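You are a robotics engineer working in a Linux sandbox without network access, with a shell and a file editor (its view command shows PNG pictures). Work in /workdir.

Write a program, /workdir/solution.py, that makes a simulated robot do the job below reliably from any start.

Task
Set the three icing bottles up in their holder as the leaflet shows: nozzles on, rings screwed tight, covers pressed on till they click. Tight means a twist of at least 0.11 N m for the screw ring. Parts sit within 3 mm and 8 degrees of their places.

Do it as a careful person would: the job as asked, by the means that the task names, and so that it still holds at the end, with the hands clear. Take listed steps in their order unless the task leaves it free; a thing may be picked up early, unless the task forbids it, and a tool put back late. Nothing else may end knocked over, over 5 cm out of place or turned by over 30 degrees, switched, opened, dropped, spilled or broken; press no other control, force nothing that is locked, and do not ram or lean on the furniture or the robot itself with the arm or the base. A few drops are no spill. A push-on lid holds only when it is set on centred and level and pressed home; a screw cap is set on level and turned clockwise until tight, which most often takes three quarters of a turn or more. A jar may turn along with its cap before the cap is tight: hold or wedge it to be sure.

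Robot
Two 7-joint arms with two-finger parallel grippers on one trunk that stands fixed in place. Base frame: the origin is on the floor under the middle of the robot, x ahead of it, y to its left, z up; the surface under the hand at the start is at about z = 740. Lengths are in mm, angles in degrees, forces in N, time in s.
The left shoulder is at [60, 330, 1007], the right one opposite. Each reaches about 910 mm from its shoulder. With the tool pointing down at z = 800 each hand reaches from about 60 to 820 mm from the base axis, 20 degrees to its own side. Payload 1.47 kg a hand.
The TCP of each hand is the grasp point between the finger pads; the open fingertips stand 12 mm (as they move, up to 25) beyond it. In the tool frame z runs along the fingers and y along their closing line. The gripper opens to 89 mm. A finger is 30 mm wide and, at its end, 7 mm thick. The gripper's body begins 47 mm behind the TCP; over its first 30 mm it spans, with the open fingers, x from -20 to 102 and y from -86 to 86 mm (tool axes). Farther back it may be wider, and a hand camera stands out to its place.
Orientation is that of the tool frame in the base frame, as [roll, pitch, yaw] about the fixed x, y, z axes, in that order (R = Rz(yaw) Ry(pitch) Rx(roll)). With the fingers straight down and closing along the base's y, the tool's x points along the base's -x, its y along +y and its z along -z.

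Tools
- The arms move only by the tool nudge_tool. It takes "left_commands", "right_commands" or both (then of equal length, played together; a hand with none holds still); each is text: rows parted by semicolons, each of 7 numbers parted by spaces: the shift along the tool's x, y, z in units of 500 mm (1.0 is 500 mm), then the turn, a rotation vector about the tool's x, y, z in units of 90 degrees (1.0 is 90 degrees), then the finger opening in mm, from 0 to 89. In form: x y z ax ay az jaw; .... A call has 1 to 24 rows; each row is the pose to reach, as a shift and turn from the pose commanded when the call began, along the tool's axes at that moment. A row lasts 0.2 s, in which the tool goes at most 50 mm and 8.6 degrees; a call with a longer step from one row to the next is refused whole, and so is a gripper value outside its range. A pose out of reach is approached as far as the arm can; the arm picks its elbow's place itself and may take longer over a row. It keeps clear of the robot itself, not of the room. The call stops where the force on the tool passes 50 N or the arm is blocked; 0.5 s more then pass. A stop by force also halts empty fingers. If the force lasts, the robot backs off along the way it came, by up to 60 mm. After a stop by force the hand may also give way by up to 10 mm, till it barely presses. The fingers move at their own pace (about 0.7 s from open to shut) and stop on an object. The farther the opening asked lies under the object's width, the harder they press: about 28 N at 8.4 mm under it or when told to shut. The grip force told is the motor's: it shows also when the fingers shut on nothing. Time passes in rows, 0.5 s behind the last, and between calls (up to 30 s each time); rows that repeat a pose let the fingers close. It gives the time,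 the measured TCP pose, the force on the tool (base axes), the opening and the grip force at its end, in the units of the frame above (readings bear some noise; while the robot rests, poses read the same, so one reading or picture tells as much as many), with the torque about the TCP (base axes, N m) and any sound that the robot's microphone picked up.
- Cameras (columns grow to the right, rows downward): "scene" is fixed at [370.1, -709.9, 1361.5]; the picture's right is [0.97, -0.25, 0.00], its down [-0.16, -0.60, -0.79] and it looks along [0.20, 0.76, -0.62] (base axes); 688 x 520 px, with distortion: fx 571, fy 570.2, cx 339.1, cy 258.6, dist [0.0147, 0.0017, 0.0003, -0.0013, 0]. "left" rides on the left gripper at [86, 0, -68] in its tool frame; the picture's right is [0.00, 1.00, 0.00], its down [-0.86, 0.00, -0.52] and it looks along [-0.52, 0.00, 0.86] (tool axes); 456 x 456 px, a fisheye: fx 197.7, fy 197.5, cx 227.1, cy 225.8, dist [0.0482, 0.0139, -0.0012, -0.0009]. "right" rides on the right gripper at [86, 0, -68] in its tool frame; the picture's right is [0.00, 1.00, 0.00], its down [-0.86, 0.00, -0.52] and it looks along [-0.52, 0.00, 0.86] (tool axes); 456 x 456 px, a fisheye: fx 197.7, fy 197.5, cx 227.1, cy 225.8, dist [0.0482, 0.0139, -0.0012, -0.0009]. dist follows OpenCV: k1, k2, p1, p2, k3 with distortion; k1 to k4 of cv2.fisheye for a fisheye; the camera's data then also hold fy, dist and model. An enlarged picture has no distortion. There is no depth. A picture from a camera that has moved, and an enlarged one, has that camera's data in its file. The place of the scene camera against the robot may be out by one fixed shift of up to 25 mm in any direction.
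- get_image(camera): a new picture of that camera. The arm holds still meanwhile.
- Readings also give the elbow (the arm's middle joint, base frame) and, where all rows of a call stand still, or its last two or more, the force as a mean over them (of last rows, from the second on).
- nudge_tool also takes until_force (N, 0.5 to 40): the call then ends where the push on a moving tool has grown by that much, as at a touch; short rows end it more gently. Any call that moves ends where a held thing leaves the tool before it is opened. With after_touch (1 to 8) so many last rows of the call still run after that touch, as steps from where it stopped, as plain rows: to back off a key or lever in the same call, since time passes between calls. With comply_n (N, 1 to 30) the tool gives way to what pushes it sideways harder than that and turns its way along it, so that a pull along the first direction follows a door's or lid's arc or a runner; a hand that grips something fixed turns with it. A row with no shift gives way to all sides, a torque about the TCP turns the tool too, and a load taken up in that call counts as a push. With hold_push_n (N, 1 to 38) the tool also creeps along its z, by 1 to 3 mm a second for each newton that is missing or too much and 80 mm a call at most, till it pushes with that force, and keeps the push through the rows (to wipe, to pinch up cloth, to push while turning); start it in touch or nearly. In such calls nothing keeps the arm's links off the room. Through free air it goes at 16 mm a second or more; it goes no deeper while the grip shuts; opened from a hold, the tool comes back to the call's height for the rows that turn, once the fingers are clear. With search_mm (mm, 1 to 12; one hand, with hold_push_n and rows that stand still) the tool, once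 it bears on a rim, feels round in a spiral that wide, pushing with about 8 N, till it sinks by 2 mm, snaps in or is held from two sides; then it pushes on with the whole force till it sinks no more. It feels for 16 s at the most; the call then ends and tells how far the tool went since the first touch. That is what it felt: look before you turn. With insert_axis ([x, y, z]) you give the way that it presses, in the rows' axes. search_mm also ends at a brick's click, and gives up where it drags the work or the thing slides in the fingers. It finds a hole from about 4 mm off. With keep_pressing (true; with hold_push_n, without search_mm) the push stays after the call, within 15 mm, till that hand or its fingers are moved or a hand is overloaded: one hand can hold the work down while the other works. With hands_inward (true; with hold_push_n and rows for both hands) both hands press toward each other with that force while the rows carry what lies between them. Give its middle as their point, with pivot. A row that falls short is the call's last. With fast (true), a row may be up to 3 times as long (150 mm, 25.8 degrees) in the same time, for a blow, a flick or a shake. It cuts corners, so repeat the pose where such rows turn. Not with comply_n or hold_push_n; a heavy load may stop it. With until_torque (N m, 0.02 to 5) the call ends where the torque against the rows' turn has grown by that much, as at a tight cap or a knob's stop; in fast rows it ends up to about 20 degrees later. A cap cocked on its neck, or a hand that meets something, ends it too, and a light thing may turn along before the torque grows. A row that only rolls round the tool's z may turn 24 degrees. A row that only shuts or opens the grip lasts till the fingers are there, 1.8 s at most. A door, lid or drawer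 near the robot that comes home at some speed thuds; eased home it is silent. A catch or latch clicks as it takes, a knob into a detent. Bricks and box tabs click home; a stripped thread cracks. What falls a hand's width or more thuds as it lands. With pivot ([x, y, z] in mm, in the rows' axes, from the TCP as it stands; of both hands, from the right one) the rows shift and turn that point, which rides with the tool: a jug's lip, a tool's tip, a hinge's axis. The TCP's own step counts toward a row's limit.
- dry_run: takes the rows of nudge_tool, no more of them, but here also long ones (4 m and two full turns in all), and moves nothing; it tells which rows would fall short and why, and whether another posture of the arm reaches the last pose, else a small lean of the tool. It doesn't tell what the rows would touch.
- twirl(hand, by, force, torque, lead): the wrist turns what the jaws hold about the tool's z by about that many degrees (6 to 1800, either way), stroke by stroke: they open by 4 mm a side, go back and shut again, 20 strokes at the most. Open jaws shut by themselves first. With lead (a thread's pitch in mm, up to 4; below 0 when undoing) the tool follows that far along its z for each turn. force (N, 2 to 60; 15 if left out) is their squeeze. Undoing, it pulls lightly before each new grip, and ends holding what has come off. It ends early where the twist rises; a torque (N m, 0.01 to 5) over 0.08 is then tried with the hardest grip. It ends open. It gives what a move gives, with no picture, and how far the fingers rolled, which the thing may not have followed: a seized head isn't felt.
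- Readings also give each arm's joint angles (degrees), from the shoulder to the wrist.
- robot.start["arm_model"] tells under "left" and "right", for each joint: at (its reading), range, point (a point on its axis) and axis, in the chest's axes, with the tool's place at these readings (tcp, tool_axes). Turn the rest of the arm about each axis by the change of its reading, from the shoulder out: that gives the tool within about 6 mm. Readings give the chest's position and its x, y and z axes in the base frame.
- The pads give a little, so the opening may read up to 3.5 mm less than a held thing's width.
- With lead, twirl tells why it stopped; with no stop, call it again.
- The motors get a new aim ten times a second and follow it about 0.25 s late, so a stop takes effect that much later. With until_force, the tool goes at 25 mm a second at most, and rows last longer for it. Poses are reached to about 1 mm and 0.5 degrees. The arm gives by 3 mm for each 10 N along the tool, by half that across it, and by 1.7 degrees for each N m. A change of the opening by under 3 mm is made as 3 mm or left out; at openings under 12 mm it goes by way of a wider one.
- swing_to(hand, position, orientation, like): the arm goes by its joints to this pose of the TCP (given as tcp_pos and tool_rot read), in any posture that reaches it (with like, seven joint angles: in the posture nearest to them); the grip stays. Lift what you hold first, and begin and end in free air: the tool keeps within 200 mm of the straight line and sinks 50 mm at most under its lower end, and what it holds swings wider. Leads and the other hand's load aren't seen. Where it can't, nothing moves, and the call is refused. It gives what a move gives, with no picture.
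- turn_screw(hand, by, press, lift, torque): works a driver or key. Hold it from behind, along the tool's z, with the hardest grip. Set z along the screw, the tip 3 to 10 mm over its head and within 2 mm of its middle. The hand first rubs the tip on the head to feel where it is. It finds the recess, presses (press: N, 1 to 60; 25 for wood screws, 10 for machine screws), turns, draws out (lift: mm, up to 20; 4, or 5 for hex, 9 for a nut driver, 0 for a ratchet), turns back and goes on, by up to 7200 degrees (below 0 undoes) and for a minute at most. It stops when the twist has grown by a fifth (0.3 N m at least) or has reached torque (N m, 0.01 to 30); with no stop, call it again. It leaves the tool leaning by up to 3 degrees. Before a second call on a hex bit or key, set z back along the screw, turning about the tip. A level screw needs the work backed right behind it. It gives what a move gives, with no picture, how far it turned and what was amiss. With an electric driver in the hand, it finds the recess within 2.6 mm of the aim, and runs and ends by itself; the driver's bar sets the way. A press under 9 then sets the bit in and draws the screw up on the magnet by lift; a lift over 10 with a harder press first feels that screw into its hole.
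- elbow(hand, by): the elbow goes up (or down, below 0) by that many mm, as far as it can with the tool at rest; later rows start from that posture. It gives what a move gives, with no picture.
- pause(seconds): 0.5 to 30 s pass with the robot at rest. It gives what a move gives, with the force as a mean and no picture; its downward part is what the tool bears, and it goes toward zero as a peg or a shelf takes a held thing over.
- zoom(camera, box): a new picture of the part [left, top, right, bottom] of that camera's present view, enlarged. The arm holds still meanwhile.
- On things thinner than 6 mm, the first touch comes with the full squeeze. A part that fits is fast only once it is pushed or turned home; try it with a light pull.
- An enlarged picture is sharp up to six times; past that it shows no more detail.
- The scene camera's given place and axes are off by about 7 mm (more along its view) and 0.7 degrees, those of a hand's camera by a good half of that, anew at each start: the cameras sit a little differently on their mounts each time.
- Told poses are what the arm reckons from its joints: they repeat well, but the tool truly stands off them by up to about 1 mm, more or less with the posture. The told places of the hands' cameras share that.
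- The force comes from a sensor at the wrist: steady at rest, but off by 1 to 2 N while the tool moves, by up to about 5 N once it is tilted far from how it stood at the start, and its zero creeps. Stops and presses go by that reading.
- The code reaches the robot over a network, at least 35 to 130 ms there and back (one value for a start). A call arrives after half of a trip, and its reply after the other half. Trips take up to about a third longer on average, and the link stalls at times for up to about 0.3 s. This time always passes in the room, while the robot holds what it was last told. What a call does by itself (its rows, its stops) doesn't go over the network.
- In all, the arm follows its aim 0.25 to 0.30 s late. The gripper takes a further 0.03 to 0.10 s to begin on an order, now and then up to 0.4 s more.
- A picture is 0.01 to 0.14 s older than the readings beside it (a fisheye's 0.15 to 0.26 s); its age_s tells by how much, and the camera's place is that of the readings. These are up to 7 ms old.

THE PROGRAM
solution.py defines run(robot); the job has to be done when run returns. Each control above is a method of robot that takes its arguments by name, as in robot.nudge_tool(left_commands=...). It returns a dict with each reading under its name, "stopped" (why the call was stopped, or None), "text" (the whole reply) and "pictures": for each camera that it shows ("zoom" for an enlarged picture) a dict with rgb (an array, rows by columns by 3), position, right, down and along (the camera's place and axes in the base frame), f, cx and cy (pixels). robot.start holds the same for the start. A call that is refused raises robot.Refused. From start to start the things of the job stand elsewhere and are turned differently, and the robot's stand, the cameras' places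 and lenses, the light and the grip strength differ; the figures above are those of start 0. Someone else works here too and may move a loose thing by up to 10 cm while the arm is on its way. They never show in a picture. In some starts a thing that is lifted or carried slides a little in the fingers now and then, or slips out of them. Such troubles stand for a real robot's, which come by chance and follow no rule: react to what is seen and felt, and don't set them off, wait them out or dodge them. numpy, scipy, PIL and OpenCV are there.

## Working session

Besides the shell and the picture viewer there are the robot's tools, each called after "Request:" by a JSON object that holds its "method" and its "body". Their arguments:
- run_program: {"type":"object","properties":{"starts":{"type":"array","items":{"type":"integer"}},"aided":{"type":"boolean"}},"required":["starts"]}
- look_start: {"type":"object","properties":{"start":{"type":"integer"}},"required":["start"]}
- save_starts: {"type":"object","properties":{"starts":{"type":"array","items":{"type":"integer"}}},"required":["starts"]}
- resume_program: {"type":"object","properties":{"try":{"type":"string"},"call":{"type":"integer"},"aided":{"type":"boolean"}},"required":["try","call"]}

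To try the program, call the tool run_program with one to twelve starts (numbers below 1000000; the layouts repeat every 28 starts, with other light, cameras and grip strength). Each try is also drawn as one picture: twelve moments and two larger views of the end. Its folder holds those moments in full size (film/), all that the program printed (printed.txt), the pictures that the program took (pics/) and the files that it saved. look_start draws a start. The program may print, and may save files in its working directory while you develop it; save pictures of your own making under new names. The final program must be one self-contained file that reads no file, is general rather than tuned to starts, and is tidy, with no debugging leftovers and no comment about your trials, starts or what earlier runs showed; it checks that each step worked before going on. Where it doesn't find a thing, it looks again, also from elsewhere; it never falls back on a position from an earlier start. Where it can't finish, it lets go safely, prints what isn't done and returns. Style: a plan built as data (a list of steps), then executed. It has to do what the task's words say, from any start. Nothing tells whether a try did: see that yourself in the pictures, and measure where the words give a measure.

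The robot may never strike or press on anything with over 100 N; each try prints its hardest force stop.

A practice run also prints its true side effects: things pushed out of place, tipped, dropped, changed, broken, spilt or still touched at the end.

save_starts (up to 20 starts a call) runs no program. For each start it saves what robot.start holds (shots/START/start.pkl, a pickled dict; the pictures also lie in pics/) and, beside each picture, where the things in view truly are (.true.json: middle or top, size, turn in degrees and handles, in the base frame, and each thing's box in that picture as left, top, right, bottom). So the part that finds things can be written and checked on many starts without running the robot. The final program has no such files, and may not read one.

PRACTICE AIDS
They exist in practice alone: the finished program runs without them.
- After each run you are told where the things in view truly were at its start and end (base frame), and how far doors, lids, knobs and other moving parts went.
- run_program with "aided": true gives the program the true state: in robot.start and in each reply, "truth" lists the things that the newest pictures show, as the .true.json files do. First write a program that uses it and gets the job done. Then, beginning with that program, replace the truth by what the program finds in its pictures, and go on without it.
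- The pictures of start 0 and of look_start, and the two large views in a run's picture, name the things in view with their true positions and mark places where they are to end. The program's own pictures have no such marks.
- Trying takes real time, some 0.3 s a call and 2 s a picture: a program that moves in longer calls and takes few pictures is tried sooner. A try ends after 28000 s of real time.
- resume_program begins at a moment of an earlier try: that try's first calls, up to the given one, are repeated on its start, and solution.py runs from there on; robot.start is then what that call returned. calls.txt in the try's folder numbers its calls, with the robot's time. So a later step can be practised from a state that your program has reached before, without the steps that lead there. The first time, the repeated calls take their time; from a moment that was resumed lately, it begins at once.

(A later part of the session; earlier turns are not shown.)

```bash
cd /workdir; cat src/e_rig.py; sed -n 1,230p src/f_job.py
```

```text
# ---------------------------------------------------------------- the robot

MOST_ROWS = 24
GIVE = 0.62  # mm that the aim of a pressing arm goes on for each newton


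class Rig:
    """The robot's controls, in terms of poses."""

    def __init__(self, robot):
        self.robot = robot
        self.state = dict(robot.start)
        self.reply = robot.start
        self.arms = {hand: Arm(hand, robot.start) for hand in HANDS}
        self.lenses = {hand: robot.start["pictures"][hand] for hand in HANDS}
        self.mounts = {hand: np.linalg.inv(self.pose(hand)) @ camera_pose(self.lenses[hand])
                       for hand in HANDS}
        self.corrections = {hand: np.eye(4) for hand in HANDS}
        self.jaws = {hand: OPEN for hand in HANDS}
        self.unloaded = np.zeros((2, 3))
        self.heard = ""

    def call(self, control, **arguments):
        try:
            self.reply = getattr(self.robot, control)(**arguments)
        except self.robot.Refused as refusal:
            raise Trouble(f"{control} was refused: {refusal}") from None
        self.state.update(self.reply)
        self.heard += str(self.reply.get("heard", ""))
        return self.reply

    def read(self, hand, name):
        return np.array(self.state[f"{hand}_{name}"], float)

    def pose(self, hand):
        axes = Rotation.from_euler("xyz", self.read(hand, "tool_rot"), degrees=True).as_matrix()
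        return pose_of(self.read(hand, "tcp_pos"), axes)

    def play(self, hand, poses, **options):
        """One call through these poses; gives the reason for a stop, if there was one."""
        back = np.linalg.inv(self.pose(hand))
        rows = []
        for pose in poses:
            step = back @ pose
            spin = Rotation.from_matrix(step[:3, :3]).as_rotvec(degrees=True)
            rows.append(" ".join(f"{v:.5f}" for v in (*step[:3, 3] / 500, *spin / 90, self.jaws[hand])))
        return self.call("nudge_tool", **{f"{hand}_commands": ";".join(rows)}, **options)["stopped"]

    def move(self, hand, *goals, stride=45.0, **options):
        """Straight moves from goal to goal; gives the reason for a stop, if there was one."""
        poses = [self.pose(hand)]
        for goal in goals:
            start = poses[-1]
            shift, spin = goal[:3, 3] - start[:3, 3], rotvec_between(start, goal)
            count = int(max(length(shift) / stride, length(spin) / 7.5)) + 1
            poses += [shifted(turned(start, spin * share, start[:3, 3]), shift * share)
                      for share in np.arange(1, count + 1) / count]
        for first in range(1, len(poses), MOST_ROWS):
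            stopped = self.play(hand, poses[first:first + MOST_ROWS], **options)
            if stopped:
                return stopped
        return None

    def spin(self, hand, angle, centre, **options):
        """Turns the tool clockwise, as seen from above, about the vertical through a point."""
        start = self.pose(hand)
        if tilt_of(start) > 175:
            angles = np.linspace(0, angle, int(abs(angle) / 23) + 2)[1:]
            return self.play(hand, [start @ turn(z=a) for a in angles], **options)
        angles = np.linspace(0, angle, int(abs(angle) / 7) + 2)[1:]
        return self.move(hand, *(turned(start, -a * UP, centre) for a in angles), **options)

    def tare(self, hand):
        """Forces, torques and sounds count from here on."""
        self.heard = ""
        self.unloaded = self.read(hand, "ft_force"), self.read(hand, "wrist_torque")

    def force(self, hand):
        return self.read(hand, "ft_force") - self.unloaded[0]

    def twist(self, hand, centre):
        """The torque against a clockwise turn about the vertical through a point, in N m."""
        lever = (self.pose(hand)[:3, 3] - centre) / 1000
        return (self.read(hand, "wrist_torque") - self.unloaded[1] + np.cross(lever, self.force(hand)))[2]

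    @property
    def clicked(self):
        return "snap" in self.heard or "click" in self.heard

    def bear(self, hand, push, till_click=False):
        """Presses straight down with this force. The arm gives sideways too, which is made up for."""
        start = self.pose(hand)
        for _ in range(8):
            force, sunk = self.force(hand), start[2, 3] - self.pose(hand)[2, 3]
            if abs(push - force[2]) < 2.5 or sunk > 7 or (not push and force[2] < 0) or (till_click and self.clicked):
                break
            deeper = np.clip(GIVE * (push - force[2]), -20, 10)
            self.play(hand, [shifted(start, (*0.12 * force[:2], -sunk - deeper))])

    def grip(self, hand, opening):
        """Opens or shuts the fingers; gives their width."""
        self.jaws[hand] = float(np.clip(opening, 0, OPEN))
        self.play(hand, [self.pose(hand)])
        return float(self.read(hand, "grip_width"))

    def swing(self, hand, goal, joints=None):
        """Goes through free air to a pose, with the elbow up."""
        if joints is None:
            joints = self.arms[hand].inverse([goal])[0][0]
        angles = Rotation.from_matrix(goal[:3, :3]).as_euler("xyz", degrees=True)
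        self.call("swing_to", hand=hand, position=goal[:3, 3].tolist(), orientation=angles.tolist(),
                  like=joints.tolist())

    def look(self, hand, point, radius):
        """An enlarged picture of what lies within the radius around a point."""
        lens, camera = self.lenses[hand], self.pose(hand) @ self.mounts[hand]
        ray = local(camera, point)
        middle = np.arctan2(length(ray[:2]), ray[2])
        middle *= 1 + sum(k * middle ** (2 * i + 2) for i, k in enumerate(lens["dist"]))
        centre = lens["f"] * middle * unit(ray[:2]) + (lens["cx"], lens["cy"])
        size = len(lens["rgb"])
        half = np.clip(lens["f"] * np.arctan(radius / length(ray)), size / 12, size / 4)
        centre = np.clip(centre, half, size - half)
        box = [int(v) for v in (*centre - half, *centre + half)]
        picture = self.call("zoom", camera=hand, box=box)["pictures"]["zoom"]
        return View(picture, self.corrections[hand], point, self.pose(hand), self.read(hand, "grip_width"))



# ---------------------------------------------------------------- the job

TINTS = {"round": "silver", "star": "gold", "grass": "black"}
# Heights over a bottle's base: where a part comes to rest, and where it hovers, clear of what it goes
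# onto. Then how far fastening draws it down.
SEATS = {"bottle": 0.0, "ring": 85.0, "cover": 98.0, **dict.fromkeys(TINTS, 92.0)}
HOVERS = {"bottle": 35.0, "ring": 137.0, "cover": 137.0, **dict.fromkeys(TINTS, 111.0)}
TRAVEL = {"ring": 7.5, "cover": 1.0}
# For the survey: the x, heading and lean of the hand, and the x that it looks at.
STATIONS = [(420, -160, 0, 440), (670, -160, 0, 700), (660, 0, 10, 730), (470, 0, 0, 440)]
# For screwing: the hold, the push that keeps the bottle from turning, the longest stroke, the whole
# turn allowed, and the torque that ends the stage. Tight is 0.11 N m.
SCREWING = [(HOLDS["ring"], 15, 320, 2200, 0.06), (COLLAR, 30, 40, 400, 0.15)]
MOST_TORQUE = 0.25
PITCH = 2.0
HEADROOM = 55.0
RECOGNISED = 0.27


class Job:
    """What is known of the things, and the actions on them. One hand works while the other waits."""

    def __init__(self, robot):
        self.rig = Rig(robot)
        self.holder = Part("holder", "wooden", None)
        self.stacks = {colour: [Part(kind, colour, TINTS.get(kind, colour))
                                for kind in ("bottle", NOZZLE_OF[colour], "ring", "cover")] for colour in COLOURS}
        self.parts = {(part.kind, part.colour): part for stack in self.stacks.values() for part in stack}
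        self.planner = Planner(self.rig.arms, [self.holder, *self.parts.values()])
        self.hand = self.held = self.grip = None
        self.surveys, self.surveyed, self.inspected = 0, False, False

    @property
    def tool(self):
        return self.rig.pose(self.hand)

    @property
    def joints(self):
        return self.rig.read(self.hand, "joint angles")

    def seat(self, part):
        if part.kind == "bottle":
            return pose_of(place(self.holder.pose, Holder.holes[part.colour]))
        return pose_of(self.stacks[part.colour][0].pose[:3, 3] + (SEATS[part.kind] - part.sunk) * UP)

    def stack_with(self, part):
        """The part and, if it is mounted, all else on its bottle."""
        return [other for other in self.stacks[part.colour] if other.mounted] if part.mounted else [part]

    def shift_to(self, thing, pose):
        """Notes that a thing is seen at this pose, and its stack with it. Heights stay as they are known."""
        thing.pose = shifted(pose, (thing.pose[2, 3] - pose[2, 3]) * UP)
        for other in self.stack_with(thing):
            other.pose = shifted(other.pose, (pose[:3, 3] - other.pose[:3, 3]) * (1, 1, 0))

    # ---- moving about

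    def go(self, *goals, **options):
        stopped = self.rig.move(self.hand, *goals, **options)
        self.check_hold()
        if stopped and "until_force" not in options:
            raise Trouble(f"the arm was stopped: {stopped}")

    def check_hold(self):
        """Keeps track of the part in the hand, and notices when it is gone."""
        part = self.held
        if part:
            part.pose = self.tool @ np.linalg.inv(self.grip)
            if abs(self.rig.read(self.hand, "grip_width") / HOLDS[part.kind].width - 1) > 0.22:
                self.held = None
                part.lose()
                raise Trouble(f"the {part} is not in the fingers as it should be")

    def overhead(self, pose, joints, headroom):
        """A stance over the pose, or a little nearer, with the arm and its load above all things."""
        arm, hang = self.rig.arms[self.hand], 0.0
        if self.held:
            hang = pose[2, 3] - place(pose @ np.linalg.inv(self.grip), self.held.shape.hull)[:, 2].min()
        lift = self.planner.lifts(self.hand, pose[None], joints[None], hang, self.held)[0] + headroom
        inward = unit((arm.shoulder - pose[:3, 3]) * (1, 1, 0))
        poses = [shifted(pose, max(lift, 0) * UP + pull * inward) for pull in range(0, 101, 25)]
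        postures, reached = arm.inverse(poses, np.tile(joints, (len(poses), 1)))
        return Stance(self.hand, poses[reached.argmax()], postures[reached.argmax()])

    def rise(self):
        way = [self.overhead(self.tool, self.joints, headroom).pose for headroom in (0, HEADROOM)]
        if way[1][2, 3] > self.tool[2, 3] + 3:
            self.go(*way)

    def park(self):
        self.rise()
        goal = park_pose(self.rig.arms[self.hand])
        if length(goal[:3, 3] - self.tool[:3, 3]) > 10:
            self.rig.swing(self.hand, goal)

    def engage(self, hand):
        if hand != self.hand:
            self.hand = HANDS[hand == "left"]
            self.park()
            self.hand = hand

    def travel(self, stance):
        """Brings the hand high over the stance; gives the pose from which it goes straight down."""
        self.engage(stance.hand)
        self.rise()
        via = self.overhead(stance.pose, stance.joints, HEADROOM)
        self.rig.swing(self.hand, via.pose, via.joints)
        self.check_hold()
        if length(self.tool[:3, 3] - via.pose[:3, 3]) > 8:
            raise Trouble("the arm did not arrive")
        return self.overhead(stance.pose, stance.joints, 0).pose

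    def carry(self, goal, height):
        """Carries the held part to this height over the goal."""
        stance = self.planner.putting(self.hand, self.held, self.grip, goal)
        if not np.isfinite(stance.cost):
            raise Trouble(f"the {self.held} can't be put down from this grip")
        hover = replace(stance, pose=shifted(stance.pose, height * UP))
        way = self.planner.low_way(Stance(self.hand, self.tool, self.joints), hover, self.held)
        if way:
            self.go(way[0])
            self.go(*way[1:])
        if way and self.planner.arm_clear(self.hand, stance.pose, self.joints, self.held):
            self.go(hover.pose)
        else:
            self.go(self.travel(stance), hover.pose)

    # ---- looking

    def look(self, thing, margin=20):
        return self.rig.look(self.hand, thing.middle, thing.shape.size + margin)

    def survey(self):
        """Looks over the whole table with both hands, from other places each time."""
        jitter = place(turn(z=137 * self.surveys), (30 * min(self.surveys, 1), 0, 0))
        self.surveys += 1
        views = []
        for hand in HANDS if self.hand != "right" else HANDS[::-1]:
            self.engage(hand)
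            self.rise()
            side = self.rig.arms[hand].side
            for x, heading, lean, aim in STATIONS:
                self.rig.swing(hand, tool_pose(jitter + (x, 10 + 200 * side, 1030), heading * side, lean))
                views += [self.rig.look(hand, np.array([aim, 10 + y * side, TABLE + 10]), 175) for y in (80, 320)]
        self.understand(views)

    def understand(self, views):
        """Finds out from the pictures of a survey where everything is."""
        self.locate_holder(views)
        for stack in self.stacks.values():
            for part in stack[::-1]:
                if part.mounted and self.sits(part, views):
                    break
                if part.mounted:
                    part.lose()
        lost = self.locate_loose(views)
        self.calibrate(views, (3, 2, 1, 0.5))
        for stack in self.stacks.values():
            part = next((part for part in stack if not part.mounted), None)
            if part in lost and part.lost_at is not None and not self.lies(part, views):
                self.sits(part, views)
        self.planner.note_bounds()
        self.surveyed = True

    def calibrate(self, views, reaches):
        """Fits the known things, and how the cameras sit on their mounts, to all pictures at once."""
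        marks = [thing for thing in self.planner.standing() if thing is self.stack_with(thing)[-1]]
        covered = [thing for thing in self.planner.standing() if thing not in marks]
        fit(marks, ON_TABLE, views, reaches, covered, camera_play=3)
        for mark in marks:
            self.shift_to(mark, mark.pose)

    def locate_holder(self, views):
        """Finds the holder and what else is easy to see, with cameras that may be well off."""
        holder, mounted = self.holder, [part for part in self.parts.values() if part.mounted]
        holder.pose = find_holder(holder, views, mounted)
        for part in mounted:
            part.pose = self.seat(part)
        if self.planner.standing() == [holder]:
            find_all([part for part in self.parts.values() if part.kind in ("bottle", "ring")], views, [holder],
                     0.15, slack=SLACK)
        self.calibrate(views, (14, 10, 5, 2, 1, 0.5))
        if likeness(holder, views, mounted) < RECOGNISED:
            for correction in self.rig.corrections.values():
                correction[:] = np.eye(4)
            raise Trouble("the holder was not found")

    def lies(self, part, views):
        """Whether the pictures leave no doubt that the part lies where it is thought to."""
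        return part.pose is not None and likeness(part, views, self.planner.standing(part)) > 0.33

    def locate_loose(self, views):
        """Keeps the parts that lie where they did, and searches the table for the others, which it gives."""
        lost = [part for part in self.parts.values() if not part.mounted and not self.lies(part, views)]
        for part in lost:
            part.lose()
        if self.surveys == 1:
            find_all(lost, views, self.planner.standing(), 0.3)
        find_all([part for part in lost if part.pose is None], views, self.planner.standing(), 0.22, upset=True)
        return lost

    def sits(self, part, views):
        """Whether the pictures show the part in its seat; if so, it counts as mounted there."""
        others, seat = self.planner.standing(part), self.seat(part)
        heights = np.arange(-TRAVEL["ring"], 1) + part.sunk if part.sunk and not part.fastened else [0]
        score, pose = refit(replace(part, pose=seat), [shifted(seat, z * UP) for z in heights], shift_table(5, 1),
                            freedom((1, 1, 0), (0, 0, 0)), views, others)
        if not part.mounted:
            score = 0.75 * likeness(replace(part, pose=pose), views, others)
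        if score > RECOGNISED:
            part.sunk += seat[2, 3] - pose[2, 3]
            part.pose, part.mounted = pose, True
            self.shift_to(part, pose)
        return score > RECOGNISED

    def refind(self, thing, view, allowed=7, least=RECOGNISED):
        """Corrects the place of a thing, which should be about where it was. Gives how much higher
        than it is known to be it seems in this view."""
        ray = unit(thing.middle - view.eye)
        from_side, across = thing.mounted and ray[2] > -0.5, unit(np.cross(ray, UP))
        score, pose = refit(thing, swivels(thing, range(-16, 17, 8)),
                            shift_table(allowed + 7, 1, across, UP if from_side else np.cross(UP, across)),
                            IN_SPACE if from_side or thing.fastened else ON_TABLE, [view], self.planner.standing(thing))
        shift = place(pose, thing.shape.middle) - thing.middle
        if score < least or length(shift) > allowed:
            thing.missed_at.append(thing.middle)
            raise Trouble(f"the {thing} is not where it was")
        self.shift_to(thing, pose)
```

```bash
cd /workdir; sed -n 230,520p src/f_job.py
```

```text
        self.shift_to(thing, pose)
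        return shift[2]

    def refit_held(self, view):
        """Finds how the part sits in the fingers, where it may have slid or turned; gives whether it did."""
        part, axes = self.held, self.tool[:3, :3]
        pinched = place(part.pose, place(self.grip, 10 * UP) * UP)
        poses = [turned(part.pose, angle * axes[:, 1], pinched) for angle in range(-120, 121, 5)]
        score, pose = refit(part, poses, shift_table(16, 1, axes[:, 0], axes[:, 2]),
                            freedom((2, 0.5, 2), (1, 2, 1), axes), [view])
        if score > 0.2:
            part.pose, self.grip = pose, np.linalg.inv(pose) @ self.tool
        return score > 0.2

    def glance(self, thing):
        """From high above, makes sure that a thing and its neighbours are still where they were."""
        view = self.rig.look(self.hand, thing.middle, 150)
        for other in self.planner.standing():
            if other.tint and not other.mounted and not other.misses_near(other.middle) and self.in_sight(other, view):
                self.refind(other, view, least=0.2)

    def in_sight(self, thing, view):
        """Whether most of the thing is in the view and not hidden."""
        seen = view.sample(view.clear, thing.points) > 0.5
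        for other in self.planner.standing(thing):
            seen &= ~hidden(other.shape, other.pose, thing.points, view.eye) | (thing.mounted and not other.tint)
        return seen.mean() > 0.7

    # ---- handling

    def reach(self, part, stance, hold):
        """Brings the open fingers round the part, following it as the pictures show it. Gives how much
        too high they have stopped."""
        offset = np.linalg.inv(part.pose) @ stance.pose
        clear = self.travel(stance)
        if not part.mounted:
            self.glance(part)
        tips = place(stance.pose, [(x, 0, fingertip(hold.opening)) for x in (-15, 15)])
        height = max(other.points[:, 2].max() for other in self.stack_with(part)) + 12 - tips[:, 2].min()
        self.rig.jaws[self.hand] = hold.opening
        self.go(clear, shifted(part.pose @ offset, height * UP))
        self.refind(part, self.look(part))
        goal = part.pose @ offset
        self.go(shifted(goal, height * UP))
        self.rig.tare(self.hand)
        self.go(goal, stride=4.8, until_force=6)
        return self.tool[2, 3] - goal[2, 3]

    def take(self, part, stance):
        """Grips the part. Midway between the pads and still on the table, it shows up what is left of
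        the camera's error."""
        if self.reach(part, stance, HOLDS[part.kind]) > 3:
            raise Trouble(f"the fingers met something over the {part}")
        self.rig.grip(self.hand, 0)
        across = self.tool[:3, 1]
        self.held, part.fastened, part.sunk = part, False, 0.0
        self.grip = np.linalg.inv(shifted(part.pose, -local(self.tool, part.middle)[1] * across)) @ self.tool
        self.check_hold()
        axes = np.column_stack([np.cross(across, UP), across, UP])
        fit([part], freedom((3, 0.1, 0.2), (0.3, 0.3, 3), axes), [self.look(part)], (3, 2, 1, 0.5, 0.3), camera_play=1)
        self.grip = np.linalg.inv(part.pose) @ self.tool

    def lower(self, goal, height):
        """Lines the held part up over the goal and lowers it till it touches; gives how high it is then."""
        if angle_between(self.held.pose[:3, 2], goal[:3, 2]) > 12:
            self.carry(goal, height)
        now, wanted, origin = self.held.pose[:3, 2], goal[:3, 2], self.held.pose[:3, 3]
        rotvec = unit(np.cross(now, wanted)) * angle_between(now, wanted)
        tool = shifted(turned(self.tool, rotvec, origin), goal[:3, 3] - origin)
        self.go(shifted(tool, height * UP))
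        self.rig.tare(self.hand)
        self.go(shifted(tool, -4 * UP), stride=2.4, until_force=4)
        return self.held.pose[2, 3] - goal[2, 3]

    def release(self):
        self.rig.bear(self.hand, 0)
        opening, self.held = HOLDS[self.held.kind].opening, None
        self.rig.grip(self.hand, opening)
        self.rise()

    def lay_down(self, goal):
        part = self.held
        self.carry(goal, 20)
        self.refit_held(self.look(part))
        self.lower(goal, 20)
        self.release()
        part.pose = goal
        view = self.look(part, 60)
        if self.in_sight(part, view):
            self.refind(part, view, 14)

    def insert(self):
        """Puts the held part into its seat, and makes sure that it is there."""
        part = self.held
        bottle, _, ring, _ = self.stacks[part.colour]
        base = {"bottle": self.holder, "cover": ring}.get(part.kind, bottle)
        height = HOVERS[part.kind] - SEATS[part.kind]
        self.carry(self.seat(part), height)
        for _ in range(3):
            view = self.rig.look(self.hand, part.pose[:3, 3] - 5 * UP, 70)
            if not self.refit_held(view):
                raise Trouble(f"the {part} can't be made out in the fingers")
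            higher = self.refind(base, view, 14)
            goal = shifted(self.seat(part), higher * UP)
            gap = self.lower(goal, height)
            if gap > 2:
                self.feel_in()
                gap = part.pose[2, 3] - goal[2, 3]
            if abs(gap) <= 3:
                break
            self.rig.bear(self.hand, 0)
            self.go(shifted(self.tool, (height - gap) * UP))
        else:
            raise Trouble(f"the {part} does not go into its seat")
        part.mounted = True
        if part.kind == "cover":
            self.click_home(part, 22)
        self.release()
        self.shift_to(part, part.pose)
        part.pose = self.seat(part)
        view = self.look(part, 40)
        if self.in_sight(part, view) and not self.sits(part, [view]):
            raise Trouble(f"the {part} is not seen in its seat")

    def feel_in(self):
        """Lets the hand search for the opening that the held part has just missed."""
        down = -self.tool[2, :3]
        self.rig.play(self.hand, [self.tool] * 2, hold_push_n=8, search_mm=4, insert_axis=down.tolist())
        self.check_hold()

    def click_home(self, cover, push):
        """Presses down with up to this force; a click since the hand came down means that the cover is fast."""
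        self.rig.bear(self.hand, push, till_click=True)
        if self.rig.clicked:
            cover.fastened, cover.sunk = True, TRAVEL["cover"]

    def stroke(self, ring, hold, push, angle):
        """Grips the ring, turns it under a push and lets go; gives the torque at the end."""
        if abs(self.rig.grip(self.hand, 0) - hold.width) > 3:
            raise Trouble(f"the {ring} is not in the fingers as it should be")
        self.rig.bear(self.hand, push)
        stopped = self.rig.spin(self.hand, angle, ring.middle, until_torque=MOST_TORQUE)
        torque = self.rig.twist(self.hand, ring.middle)
        self.rig.bear(self.hand, 0)
        self.rig.grip(self.hand, hold.opening)
        if stopped and "torque" not in stopped:
            raise Trouble(f"the arm was stopped: {stopped}")
        return MOST_TORQUE if stopped else torque

    # ---- the actions of the plan

    def mount(self, part):
        """Brings a part to its seat, or first to a place from which it can be brought there."""
        if part.pose is None:
            raise Trouble(f"the {part} was not found")
        seat = self.seat(part)
        stance, goal = self.planner.route(part, seat)
        self.take(part, stance)
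        if goal is seat:
            self.insert()
        else:
            self.lay_down(goal)

    def screw(self, ring):
        """Turns the ring down by its body, then tightens it by its collar."""
        for hold, push, longest, allowed, wanted in SCREWING:
            stance, angle = self.planner.sweep(ring, hold)
            angle = min(angle, longest)
            if self.reach(ring, stance, hold) > 2.5:
                raise Trouble(f"the {ring} stands too high")
            start = self.tool
            for _ in range(int(allowed / angle) + 1):
                if self.stroke(ring, hold, push, angle) > wanted:
                    break
                sinking = min(PITCH * angle / 360, TRAVEL["ring"] - ring.sunk)
                ring.sunk += sinking
                ring.pose, start = self.seat(ring), shifted(start, -sinking * UP)
                self.rig.spin(self.hand, -angle, ring.middle)
                self.go(start)
            else:
                raise Trouble(f"the {ring} does not get tight")
            ring.sunk = TRAVEL["ring"]
            ring.pose = self.seat(ring)
            self.rise()
        ring.fastened = True

    def press(self, cover):
        """Presses a cover home with the tips of the shut fingers."""
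        self.reach(cover, self.planner.sweep(cover, COVER_TOP)[0], COVER_TOP)
        self.click_home(cover, 36)
        self.rig.bear(self.hand, 0)
        self.rise()
        if not cover.fastened:
            raise Trouble(f"the {cover} does not click")

    def inspect(self, _):
        self.survey()
        self.inspected = all(part.mounted for part in self.parts.values())

    def let_go(self):
        """Frees the hand: what it holds goes back onto the table."""
        part = self.held
        if part:
            self.rig.bear(self.hand, 0)
            for goal in islice(self.planner.refuges(self.hand, part, self.grip), 4):
                with suppress(Trouble):
                    self.lay_down(goal)
                if not self.held:
                    return
            raise Trouble(f"the {part} can't be put down")
        if self.hand and self.rig.jaws[self.hand] == 0:
            self.rig.grip(self.hand, self.rig.read(self.hand, "grip_width") + 14)

    def take_stock(self):
        self.let_go()
        self.survey()

    def withdraw(self):
        self.let_go()
        self.park()


# ---------------------------------------------------------------- the plan

@dataclass(frozen=True)
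class Step:
    """An action of the job on a part, and the state that it brings about."""

    action: str
    result: str
    kind: str = None
    colour: str = None

    def __str__(self):
        return " ".join(filter(None, (self.action, self.colour, self.kind)))


PLAN = [
    *(Step("mount", "mounted", "bottle", colour) for colour in COLOURS),
    *(Step("mount", "mounted", NOZZLE_OF[colour], colour) for colour in COLOURS),
    *(Step(action, result, "ring", colour) for colour in COLOURS
      for action, result in (("mount", "mounted"), ("screw", "fastened"))),
    *(Step(action, result, "cover", colour) for colour in COLOURS
      for action, result in (("mount", "mounted"), ("press", "fastened"))),
    Step("inspect", "inspected"),
]
ATTEMPTS = 5


def run(robot):
    job, attempts = Job(robot), Counter()

    def subject(step):
        return job.parts.get((step.kind, step.colour), job)

    def undone():
        return [step for step in PLAN if not getattr(subject(step), step.result)]

    def next_step():
        given_up = {step.colour for step in undone() if attempts[step] >= ATTEMPTS}
        return next((step for step in undone() if step.colour not in given_up), None)

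    def attempt(label, action, *arguments):
        try:
            action(*arguments)
            return True
        except Trouble as trouble:
            print(f"{label}: {trouble}")
            job.surveyed = False
            return False

    while step := next_step():
        if job.surveyed:
            attempts[step] += 1
            attempt(step, getattr(job, step.action), subject(step))
        elif not any(attempt("taking stock", job.take_stock) for _ in range(3)):
            break
    attempt("withdrawing", job.withdraw)
    print("Not done: " + ", ".join(map(str, undone())) if undone() else "All done.")
```

```bash
cd /workdir; cat dev/p1.py; echo ------; cat dev/p2.py; echo -----; cat dev/vt.py; echo ----; cat dev/rep.py; ls runs | tail -30
```

```text
sys_path=__import__('sys').path.insert(0,'/workdir/dev')
from vt import *
def layout(s):
    th={}
    L=[json.load(open(f))['things'] for f in glob.glob(f'/workdir/shots/{s}/pics/*.true.json')]
    L=[[t for t in l if any(k in t['name'] for k in ('bottle','nozzle','screw ring'))] for l in L]
    return true_parts(max(L,key=len))
SEAT={'bottle':0,'ring':85,'cover':97,'round':92,'star':92,'grass':92}
def lean(p): return int(round(np.degrees(np.arctan2(p[2,0],-p[2,2]))))
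def sim(s,P):
    st=pickle.load(open(f'shots/{s}/start.pkl','rb')); pl=Planner({h:Arm(h,st) for h in HANDS},P); pl.note_bounds(); o=[]; t=time.time()
    for kinds in (('bottle',),('round','star','grass'),('ring',),('cover',)):
        for p in P:
            if p.kind not in kinds: continue
            goal=pose_of(place(P[0].pose,Holder.holes[p.colour]+(0,0,SEAT[p.kind])))
            for leg in range(3):
                try: tk,to=pl.carry(p,goal)
                except Trouble as e: o.append(f'FAIL {p}'); break
                put=pl.putting(tk.hand,p,np.linalg.inv(p.pose)@tk.pose,to)
                o.append(f"{p.kind[0]}{tk.hand[0].upper()}{lean(tk.pose)}"+(f">{lean(put.pose)}/{put.joints[5]:.0f}" if p.kind=='cover' else '')+f":{tk.cost:.0f}"+('' if to is goal else '*')); p.pose=to
                if to is goal: break
            p.pose=goal
            if p.kind=='ring':
                try: stn,a=pl.sweep(p,HOLDS['ring']); o.append(f'[{stn.hand[0].upper()}{lean(stn.pose)},{a}]')
                except Trouble: o.append('FAILSWEEP')
                p.pose=shifted(goal,(0,0,-7.5))
    print(s,' '.join(o),f'{time.time()-t:.0f}s',flush=True)
if __name__=='__main__':
  for s in map(int,sys.argv[1:]):
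    try: P=layout(s)
    except AssertionError: print(s,'skip'); continue
    sim(s,P)
------
sys_path=__import__('sys').path.insert(0,'/workdir/dev')
from vt import *
exec(open('/tmp/p1.py').read().split('def sim')[0].split('from vt import *')[1])
def sim(s,P):
    st=pickle.load(open(f'shots/{s}/start.pkl','rb')); pl=Planner({h:Arm(h,st) for h in HANDS},P); pl.note_bounds(); o=[]; t=time.time()
    for kinds in (('bottle',),('round','star','grass'),('ring',),('cover',)):
        for p in P:
            if p.kind not in kinds: continue
            goal=pose_of(place(P[0].pose,Holder.holes[p.colour]+(0,0,SEAT[p.kind])))
            for leg in range(3):
                try: tk,to=pl.route(p,goal)
                except Trouble as e: o.append(f'FAIL {p}'); break
                g=np.linalg.inv(p.pose)@tk.pose; put=pl.putting(tk.hand,p,g,to)
                w=pl.low_way(tk,replace(put,pose=shifted(put.pose,(HOVERS[p.kind]-SEATS[p.kind] if to is goal else 20)*UP)),p)
                hs=None if w is None else [place(x@np.linalg.inv(g),p.shape.rims[0])[:,2].min()-740 for x in w]
                o.append(f"{p.kind[0]}{tk.hand[0].upper()}{lean(tk.pose)}"+f":{tk.cost:.0f}"+('' if to is goal else '*')+('(swing)' if w is None else f"({len(w)};{hs[0]:.0f},{max(hs):.0f})")); p.pose=to
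                if to is goal: break
            p.pose=goal
            if p.kind=='ring': p.pose=shifted(goal,(0,0,-7.5))
    print(s,' '.join(o),f'{time.time()-t:.0f}s',flush=True)
for s in map(int,sys.argv[1:]):
    try: P=layout(s)
    except AssertionError: print(s,'skip'); continue
    sim(s,P)
-----
"""offline helpers"""
import sys,pickle,json,glob,time,numpy as np,cv2,types
from PIL import Image
S=types.ModuleType('S'); sys.modules['S']=S
exec(compile(''.join(open(f).read() for f in sorted(glob.glob('/workdir/src/[a-z]_*.py'))),'sol','exec'),S.__dict__)
from S import *
NAMES=[('holder','wooden'),('bottle','red'),('round','red'),('bottle','blue'),('star','blue'),('bottle','green'),('grass','green'),('ring','red'),('cover','red'),('ring','blue'),('cover','blue'),('ring','green'),('cover','green')]
TINT={'round':'silver','star':'gold','grass':'black'}
def true_parts(things):
    th=[t for t in things if any(k in t['name'] for k in ('bottle','nozzle','screw ring'))]; assert len(th)==13,len(th)
    out=[]
    for (k,c),t in zip(NAMES,th):
        p=Part(k,c,TINT.get(k,c)); ce=np.array(t['centre'])
        if k=='holder': p.pose=pose_of((ce[0],ce[1],740))@turn(z=t['yaw'])
        else:
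            T=turn(z=t['yaw'])@turn(y=t['tilt']); p.pose=shifted(T,ce-place(T,p.shape.middle))
            if t['tilt']==0 and ce[2]<793: p.pose[2,3]=740
            if k=='cover' and t['tilt']>80: p.pose=resting_pose(p.shape,p.shape.rests[0],ce,t['yaw'])
        out.append(p)
    return out
def load(f):
    d=pickle.load(open(f,'rb')); corr={h:np.eye(4) for h in HANDS}
    V=[View(v['pic'],corr[v['hand']],v['aim'],v['pose'],v['w']) for v in d['views']]
    return d,V,corr
def overlay(view,parts,sc=2,crop=None):
    im=cv2.resize((255*(view.rgb/255.)**.8).astype(np.uint8),None,fx=sc,fy=sc,interpolation=cv2.INTER_CUBIC)
    cs,_=cv2.findContours(cv2.resize((view.clear<.5).astype(np.uint8),None,fx=sc,fy=sc,interpolation=0),cv2.RETR_LIST,cv2.CHAIN_APPROX_NONE); cv2.drawContours(im,cs,-1,(0,255,255),1)
    for p in parts:
        L=outline(p.shape,p.pose,view,[o for o in parts if o is not p])
        for u in view.project(L.points): cv2.circle(im,tuple(int(round(((v+.5)*sc-.5)*16)) for v in u),16,(255,0,255),-1,cv2.LINE_AA,4)
    return im
def sheet(ims,cols,name='/tmp/m.png'):
    h=max(i.shape[0] for i in ims); w=max(i.shape[1] for i in ims); W=np.zeros((h*((len(ims)+cols-1)//cols),w*cols,3),np.uint8)
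    for k,i in enumerate(ims): W[h*(k//cols):h*(k//cols)+i.shape[0],w*(k%cols):w*(k%cols)+i.shape[1]]=i
    Image.fromarray(W).save(name)
def cshow(corr): return ' '.join(f"{h[0]}:{np.round(c[:3,3],1)}{np.round(Rotation.from_matrix(c[:3,:3]).as_rotvec(degrees=True),2)}" for h,c in corr.items())
np.set_printoptions(suppress=True,linewidth=200)
def lview(run,n):
    """(view, job-like) for a logged look"""
    d=pickle.load(open(glob.glob(f'/workdir/runs/{run}/view{n:04d}.pkl')[0],'rb')); st=d['job']
    pic=dict(d['pic']); pic['rgb']=cv2.imdecode(pic['rgb'],1)
    v=View(pic,st['corr'][d['hand']],d['aim'],d['pose'],d['w'])
    return v,ljob(st),d
def ljob(st):
    if isinstance(st,str): st=pickle.load(open(glob.glob('/workdir/runs/'+st)[0],'rb'))
    job=Job(types.SimpleNamespace(start=st['start']))
    for p,x in zip(job.planner.things,st['parts']): p.pose,p.mounted,p.fastened,p.missed_at,p.sunk,p.lost_at=(*x,TRAVEL.get(p.kind,0)*x[2],None)[:6] if len(x)==4 else (*x,None)[:6]
    job.planner.bounds=st['bounds']; job.rig.jaws=st['jaws']; job.rig.state.update(st['state'])
    for h in HANDS: job.rig.corrections[h][:]=st['corr'][h]
    job.held=None if st['held'] is None else job.planner.things[st['held']]; job.grip=st['grip']; job.hand=st['hand']
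    job.surveys,job.surveyed,job.inspected=st['flags']
    return job
----
"""rep.py RUN: margins of each try"""
import sys,glob,re
for d in sorted(glob.glob(f'/workdir/runs/{sys.argv[1]}*'),key=lambda s:int(s.split('start')[-1])):
    L=open(d+'/log.txt').read().splitlines(); print('#####',d.split('/')[-1],L[-1])
    step=''; gaps=[]; tw=[]; likes=[]; ev=[]; last=''; Fmax=0; costs=[]
    for l in L:
        if l.startswith('== '):
            step=l[3:].split(' [')[0]
            if step.startswith('screw'): tw.append([])
            if step.startswith('press'): ev.append('PRESS '+l)
        m=re.match(r'\s*#(\d+)',l)
        if m: last=m[1]
        if m:=re.search(r'F= \[(.*?)\]',l):
            f=[float(v) for v in m[1].split(',')]; Fmax=max(Fmax,(f[0]**2+f[1]**2)**.5)
        if m:=re.search(r'lower\(.*gap (\S+)',l): gaps.append(m[1])
        if m:=re.search(r'twist\(\) (\S+)',l): tw[-1].append(m[1][1:4] if m[1][0]=='0' else '-')
        if m:=re.search(r'sweep\(.*lean=(\S+) angle=(\S+)',l): tw[-1].append(f'<{m[1]}/{m[2]}>')
        if m:=re.search(r'route\(.*cost=(\S+) lean=(\S+) direct=(\S)',l): costs.append(m[1]+('' if m[3]=='T' else '*'))
        if (m:=re.search(r'(refind|sits)\((.*?)\) (\w* ?)like=(\S+)',l)) and float(m[4])<0.38: likes.append(f'#{last} {m[1]} {m[2]} {m[3]}{m[4]}')
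        if (m:=re.search(r'refit_held.*sup=(\S+).*tool=\[(.*?)\] turn=\[(.*?)\]',l)):
            t=[float(v) for v in m[2].split(',')]; r=[float(v) for v in m[3].split(',')]
            if float(m[1])<0.36 or max(map(abs,t))>2.5 or max(map(abs,r))>3: ev.append(f'#{last} {step} '+l.strip()[3:])
        if 'TROUBLE' in l and not (ev and ev[-1].startswith(f'#{last} T')): ev.append(f'#{last} TROUBLE {step}: '+l.split('TROUBLE in')[1])
        if 'feel_in' in l or 'REFUSED' in l: ev.append(f'#{last} {step} '+l.strip()[:150])
        if 'STOP' in l and 'as much as was asked' not in l: ev.append(f'#{last} {step} '+l[l.index('STOP'):])
        if 'HEARD' in l and 'snap' not in l: ev.append(f'#{last} {step} '+l[l.index('HEARD'):])
        if (m:=re.search(r'high by (\S+)',l)) and abs(float(m[1]))>1.5: ev.append(f'#{last} {step} high by {m[1]}')
        if re.search(r'low_way.* None|arm_clear.*False',l): ev.append(f'#{last} {step} '+l.strip())
    print(' gaps',' '.join(gaps),'| costs',' '.join(costs),'| Fside',round(Fmax)); print(' twist',' || '.join(' '.join(t) for t in tw))
    if likes: print(' weak',likes)
    for e in ev: print('  ',e[:210])
014_start43
014_start47
014_start49
014_start54
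015_start0
016_start0
016_start1
016_start2
016_start3
017_start1
018_start10
018_start11
018_start4
018_start5
018_start6
018_start7
018_start8
018_start9
019_start12
019_start13
019_start14
019_start15
019_start16
019_start17
019_start18
019_start19
019_start20
019_start21
019_start22
019_start23
```

```bash
cd /workdir; cp dev/p1.py /tmp/p1.py; export OMP_NUM_THREADS=1 OPENBLAS_NUM_THREADS=1; (timeout 550 python3 dev/p2.py $(seq 0 13) > /tmp/pa.txt 2>&1 &) ; timeout 550 python3 dev/p2.py $(seq 14 27) > /tmp/pb.txt 2>&1; sleep 15; cat /tmp/pa.txt /tmp/pb.txt | sed 's/([0-9]*;[-0-9]*,[-0-9]*)//g'
```

```text
0 bR12:5 bL12:5 bR0:3 rL0:5 sR0:5 gL12:8 rR0:6 rR0:6 rR0:5 cR12:10 cR12:14 cL12:10 16s
1 bR12:5 bR0:4 bL24:8 rL0:6 sR24:14 gR0:6 rR12:7 rR0:6 rR24:14 cR12:11 cL12:11 cR12:16 16s
2 bL12:5 bL12:5 bL12:5 rL0:5 sL0:6 gL12:6 rR12:8 rL0:6 rR0:5 cL12:14 cR12:20 cR12:12 15s
3 bL0:4 bR0:3 bR0:5 rL0:5 sL12:8 gL12:8 rR12:10 rR0:8 rR0:5 cR0:19 cL12:12 cL-12:11 15s
4 bL0:3 bL12:5 bL24:7 rL12:9 sL0:8 gR0:5 rR12:9 rR12:9 rR-12:8 cR0:12 cL12:12 cR12:14 16s
5 bL0:3 bR12:5 bL0:3 rL0:5 sR24:10 gL0:6 rR0:6 rR0:6 rR0:7 cL12:11 cL12:5* cL0:11 cR12:14* cL12:11 40s
6 bL0:3 bL0:4 bR12:5 rL0:5 sR0:5 gL12:7 rL0:5 rR0:7 rR0:6 cR0:19(swing) cR12:13 cR12:6* cL12:11 27s
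7 bL0:3 bL12:5 bL-12:5 rL0:6 sR24:9 gL12:7 rR12:7 rL0:6 rL24:8 cL0:10 cL12:11 cR-12:11 15s
8 bR12:5 bL24:8 bR12:5 rL24:9 sR-12:9 gR0:5 rR12:7 rL48:26 rR0:6 cR-12:11 cL12:11 cL12:12 16s
9 bR24:7 bL24:7 bL0:4 rR0:5 sL0:6 gL0:6 rR0:6 rR0:5 rR0:5 cR12:11 cR0:17 cR12:11 14s
10 bL24:7 bR12:5 bL0:5 rL24:8 sR0:6 gL0:8 rR0:6 rR12:9 rL24:14 cL12:10 cL-12:12 cR12:18* cR0:10 23s
11 bR24:7 bL0:4 bR0:4 rL12:7 sL0:6 gL12:7 rR24:11 rL12:8 rR0:7 cR0:11 cL12:11 cL12:10 14s
12 bR0:4 bR0:3 bR12:6 rR0:5 sR0:5 gR12:6 rR0:5 rL12:8 rR12:7 cR12:14 cL12:12 cR24:12 15s
13 bL0:3 bL0:3 bL0:4 rL0:8 sL0:5 gL12:7 rR0:7 rR12:7 rL0:5 cR24:15* cL0:10 cR12:13 cR0:16 25s
14 bL12:6 bL0:4 bL12:5 rL0:5 sL0:5 gR0:6 rL0:6 rL0:6 rR0:6 cR12:12 cR24:7* cL12:11 cR24:21* cL12:10 66s
15 bL12:5 bL0:3 bL0:5 rL0:5 sL12:11 gL12:7 rL12:7 rL0:6 rL0:7 cR12:10 cR12:12 cR24:12 15s
16 bL12:5 bR0:4 bL24:9 rR12:8 sR0:7 gR0:5 rL24:23 rR-12:7 rR0:13 cR12:10 cR12:13 cL0:12 15s
17 bL0:3 bL12:5 bL12:5 rL0:5 sL0:5 gR12:10 rR24:13 rL12:14 rR12:8 cR12:12 cR12:11 cR0:19(swing) 14s
18 bR0:3 bL12:6 bL0:3 rR0:5 sL0:7 gL0:5 rR0:6 rR12:8 rL0:5 cR12:11 cR12:14 cR12:10 14s
19 bL12:5 bL0:3 bL0:3 rL0:5 sL12:7 gL0:5 rR0:6 rL12:8 rR0:6 cL36:18 cL12:11 cL12:11 13s
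20 bL0:3 bR0:5 bL24:7 rL0:5 sR0:6 gR0:5 rR0:7 rL12:9 rR0:5 cR12:11 cL12:10 cL0:12 15s
21 bR0:3 bL0:3 bL0:5 rL0:5 sL0:5 gL0:6 rR0:5 rR0:6 rR0:6 cL12:13 cR12:13 cL12:10 15s
22 bL0:4 bL12:5 bR0:4 rL0:5 sR24:12 gR0:5 rL0:6 rL24:17 rR0:6 cR0:16(swing) cR12:13 cL0:11 14s
23 bL0:3 bL0:4 bR0:3 rL0:5 sL0:5 gR0:5 rL0:7 rR0:7 rR12:10 cR0:10 cL12:11 cR12:21* cL12:10 43s
24 bL12:5 bL0:4 bR0:3 rL0:6 sR12:8 gR0:5 rL0:5 rR0:6 rR0:7 cR-12:20* cR12:10 cR0:28 cL-12:11 52s
25 bL0:4 bL0:3 bL12:5 rR0:6 sR0:6 gR0:5 rR0:7 rL0:10 rL12:7 cR12:10 cR12:26 cL0:12 15s
26 bL0:3 bL12:6 bL36:11(swing) rL24:8 sL12:7 gL36:12 rL12:7 rL12:7 rL36:11 cR0:11 cR0:23 cL24:14 15s
27 bL0:4 bL0:3 bL0:5 rL0:6 sL0:5 gL12:7 rR12:8 rR0:6 rR24:9 cR0:22(swing) cR12:12 cR0:11 13s
```

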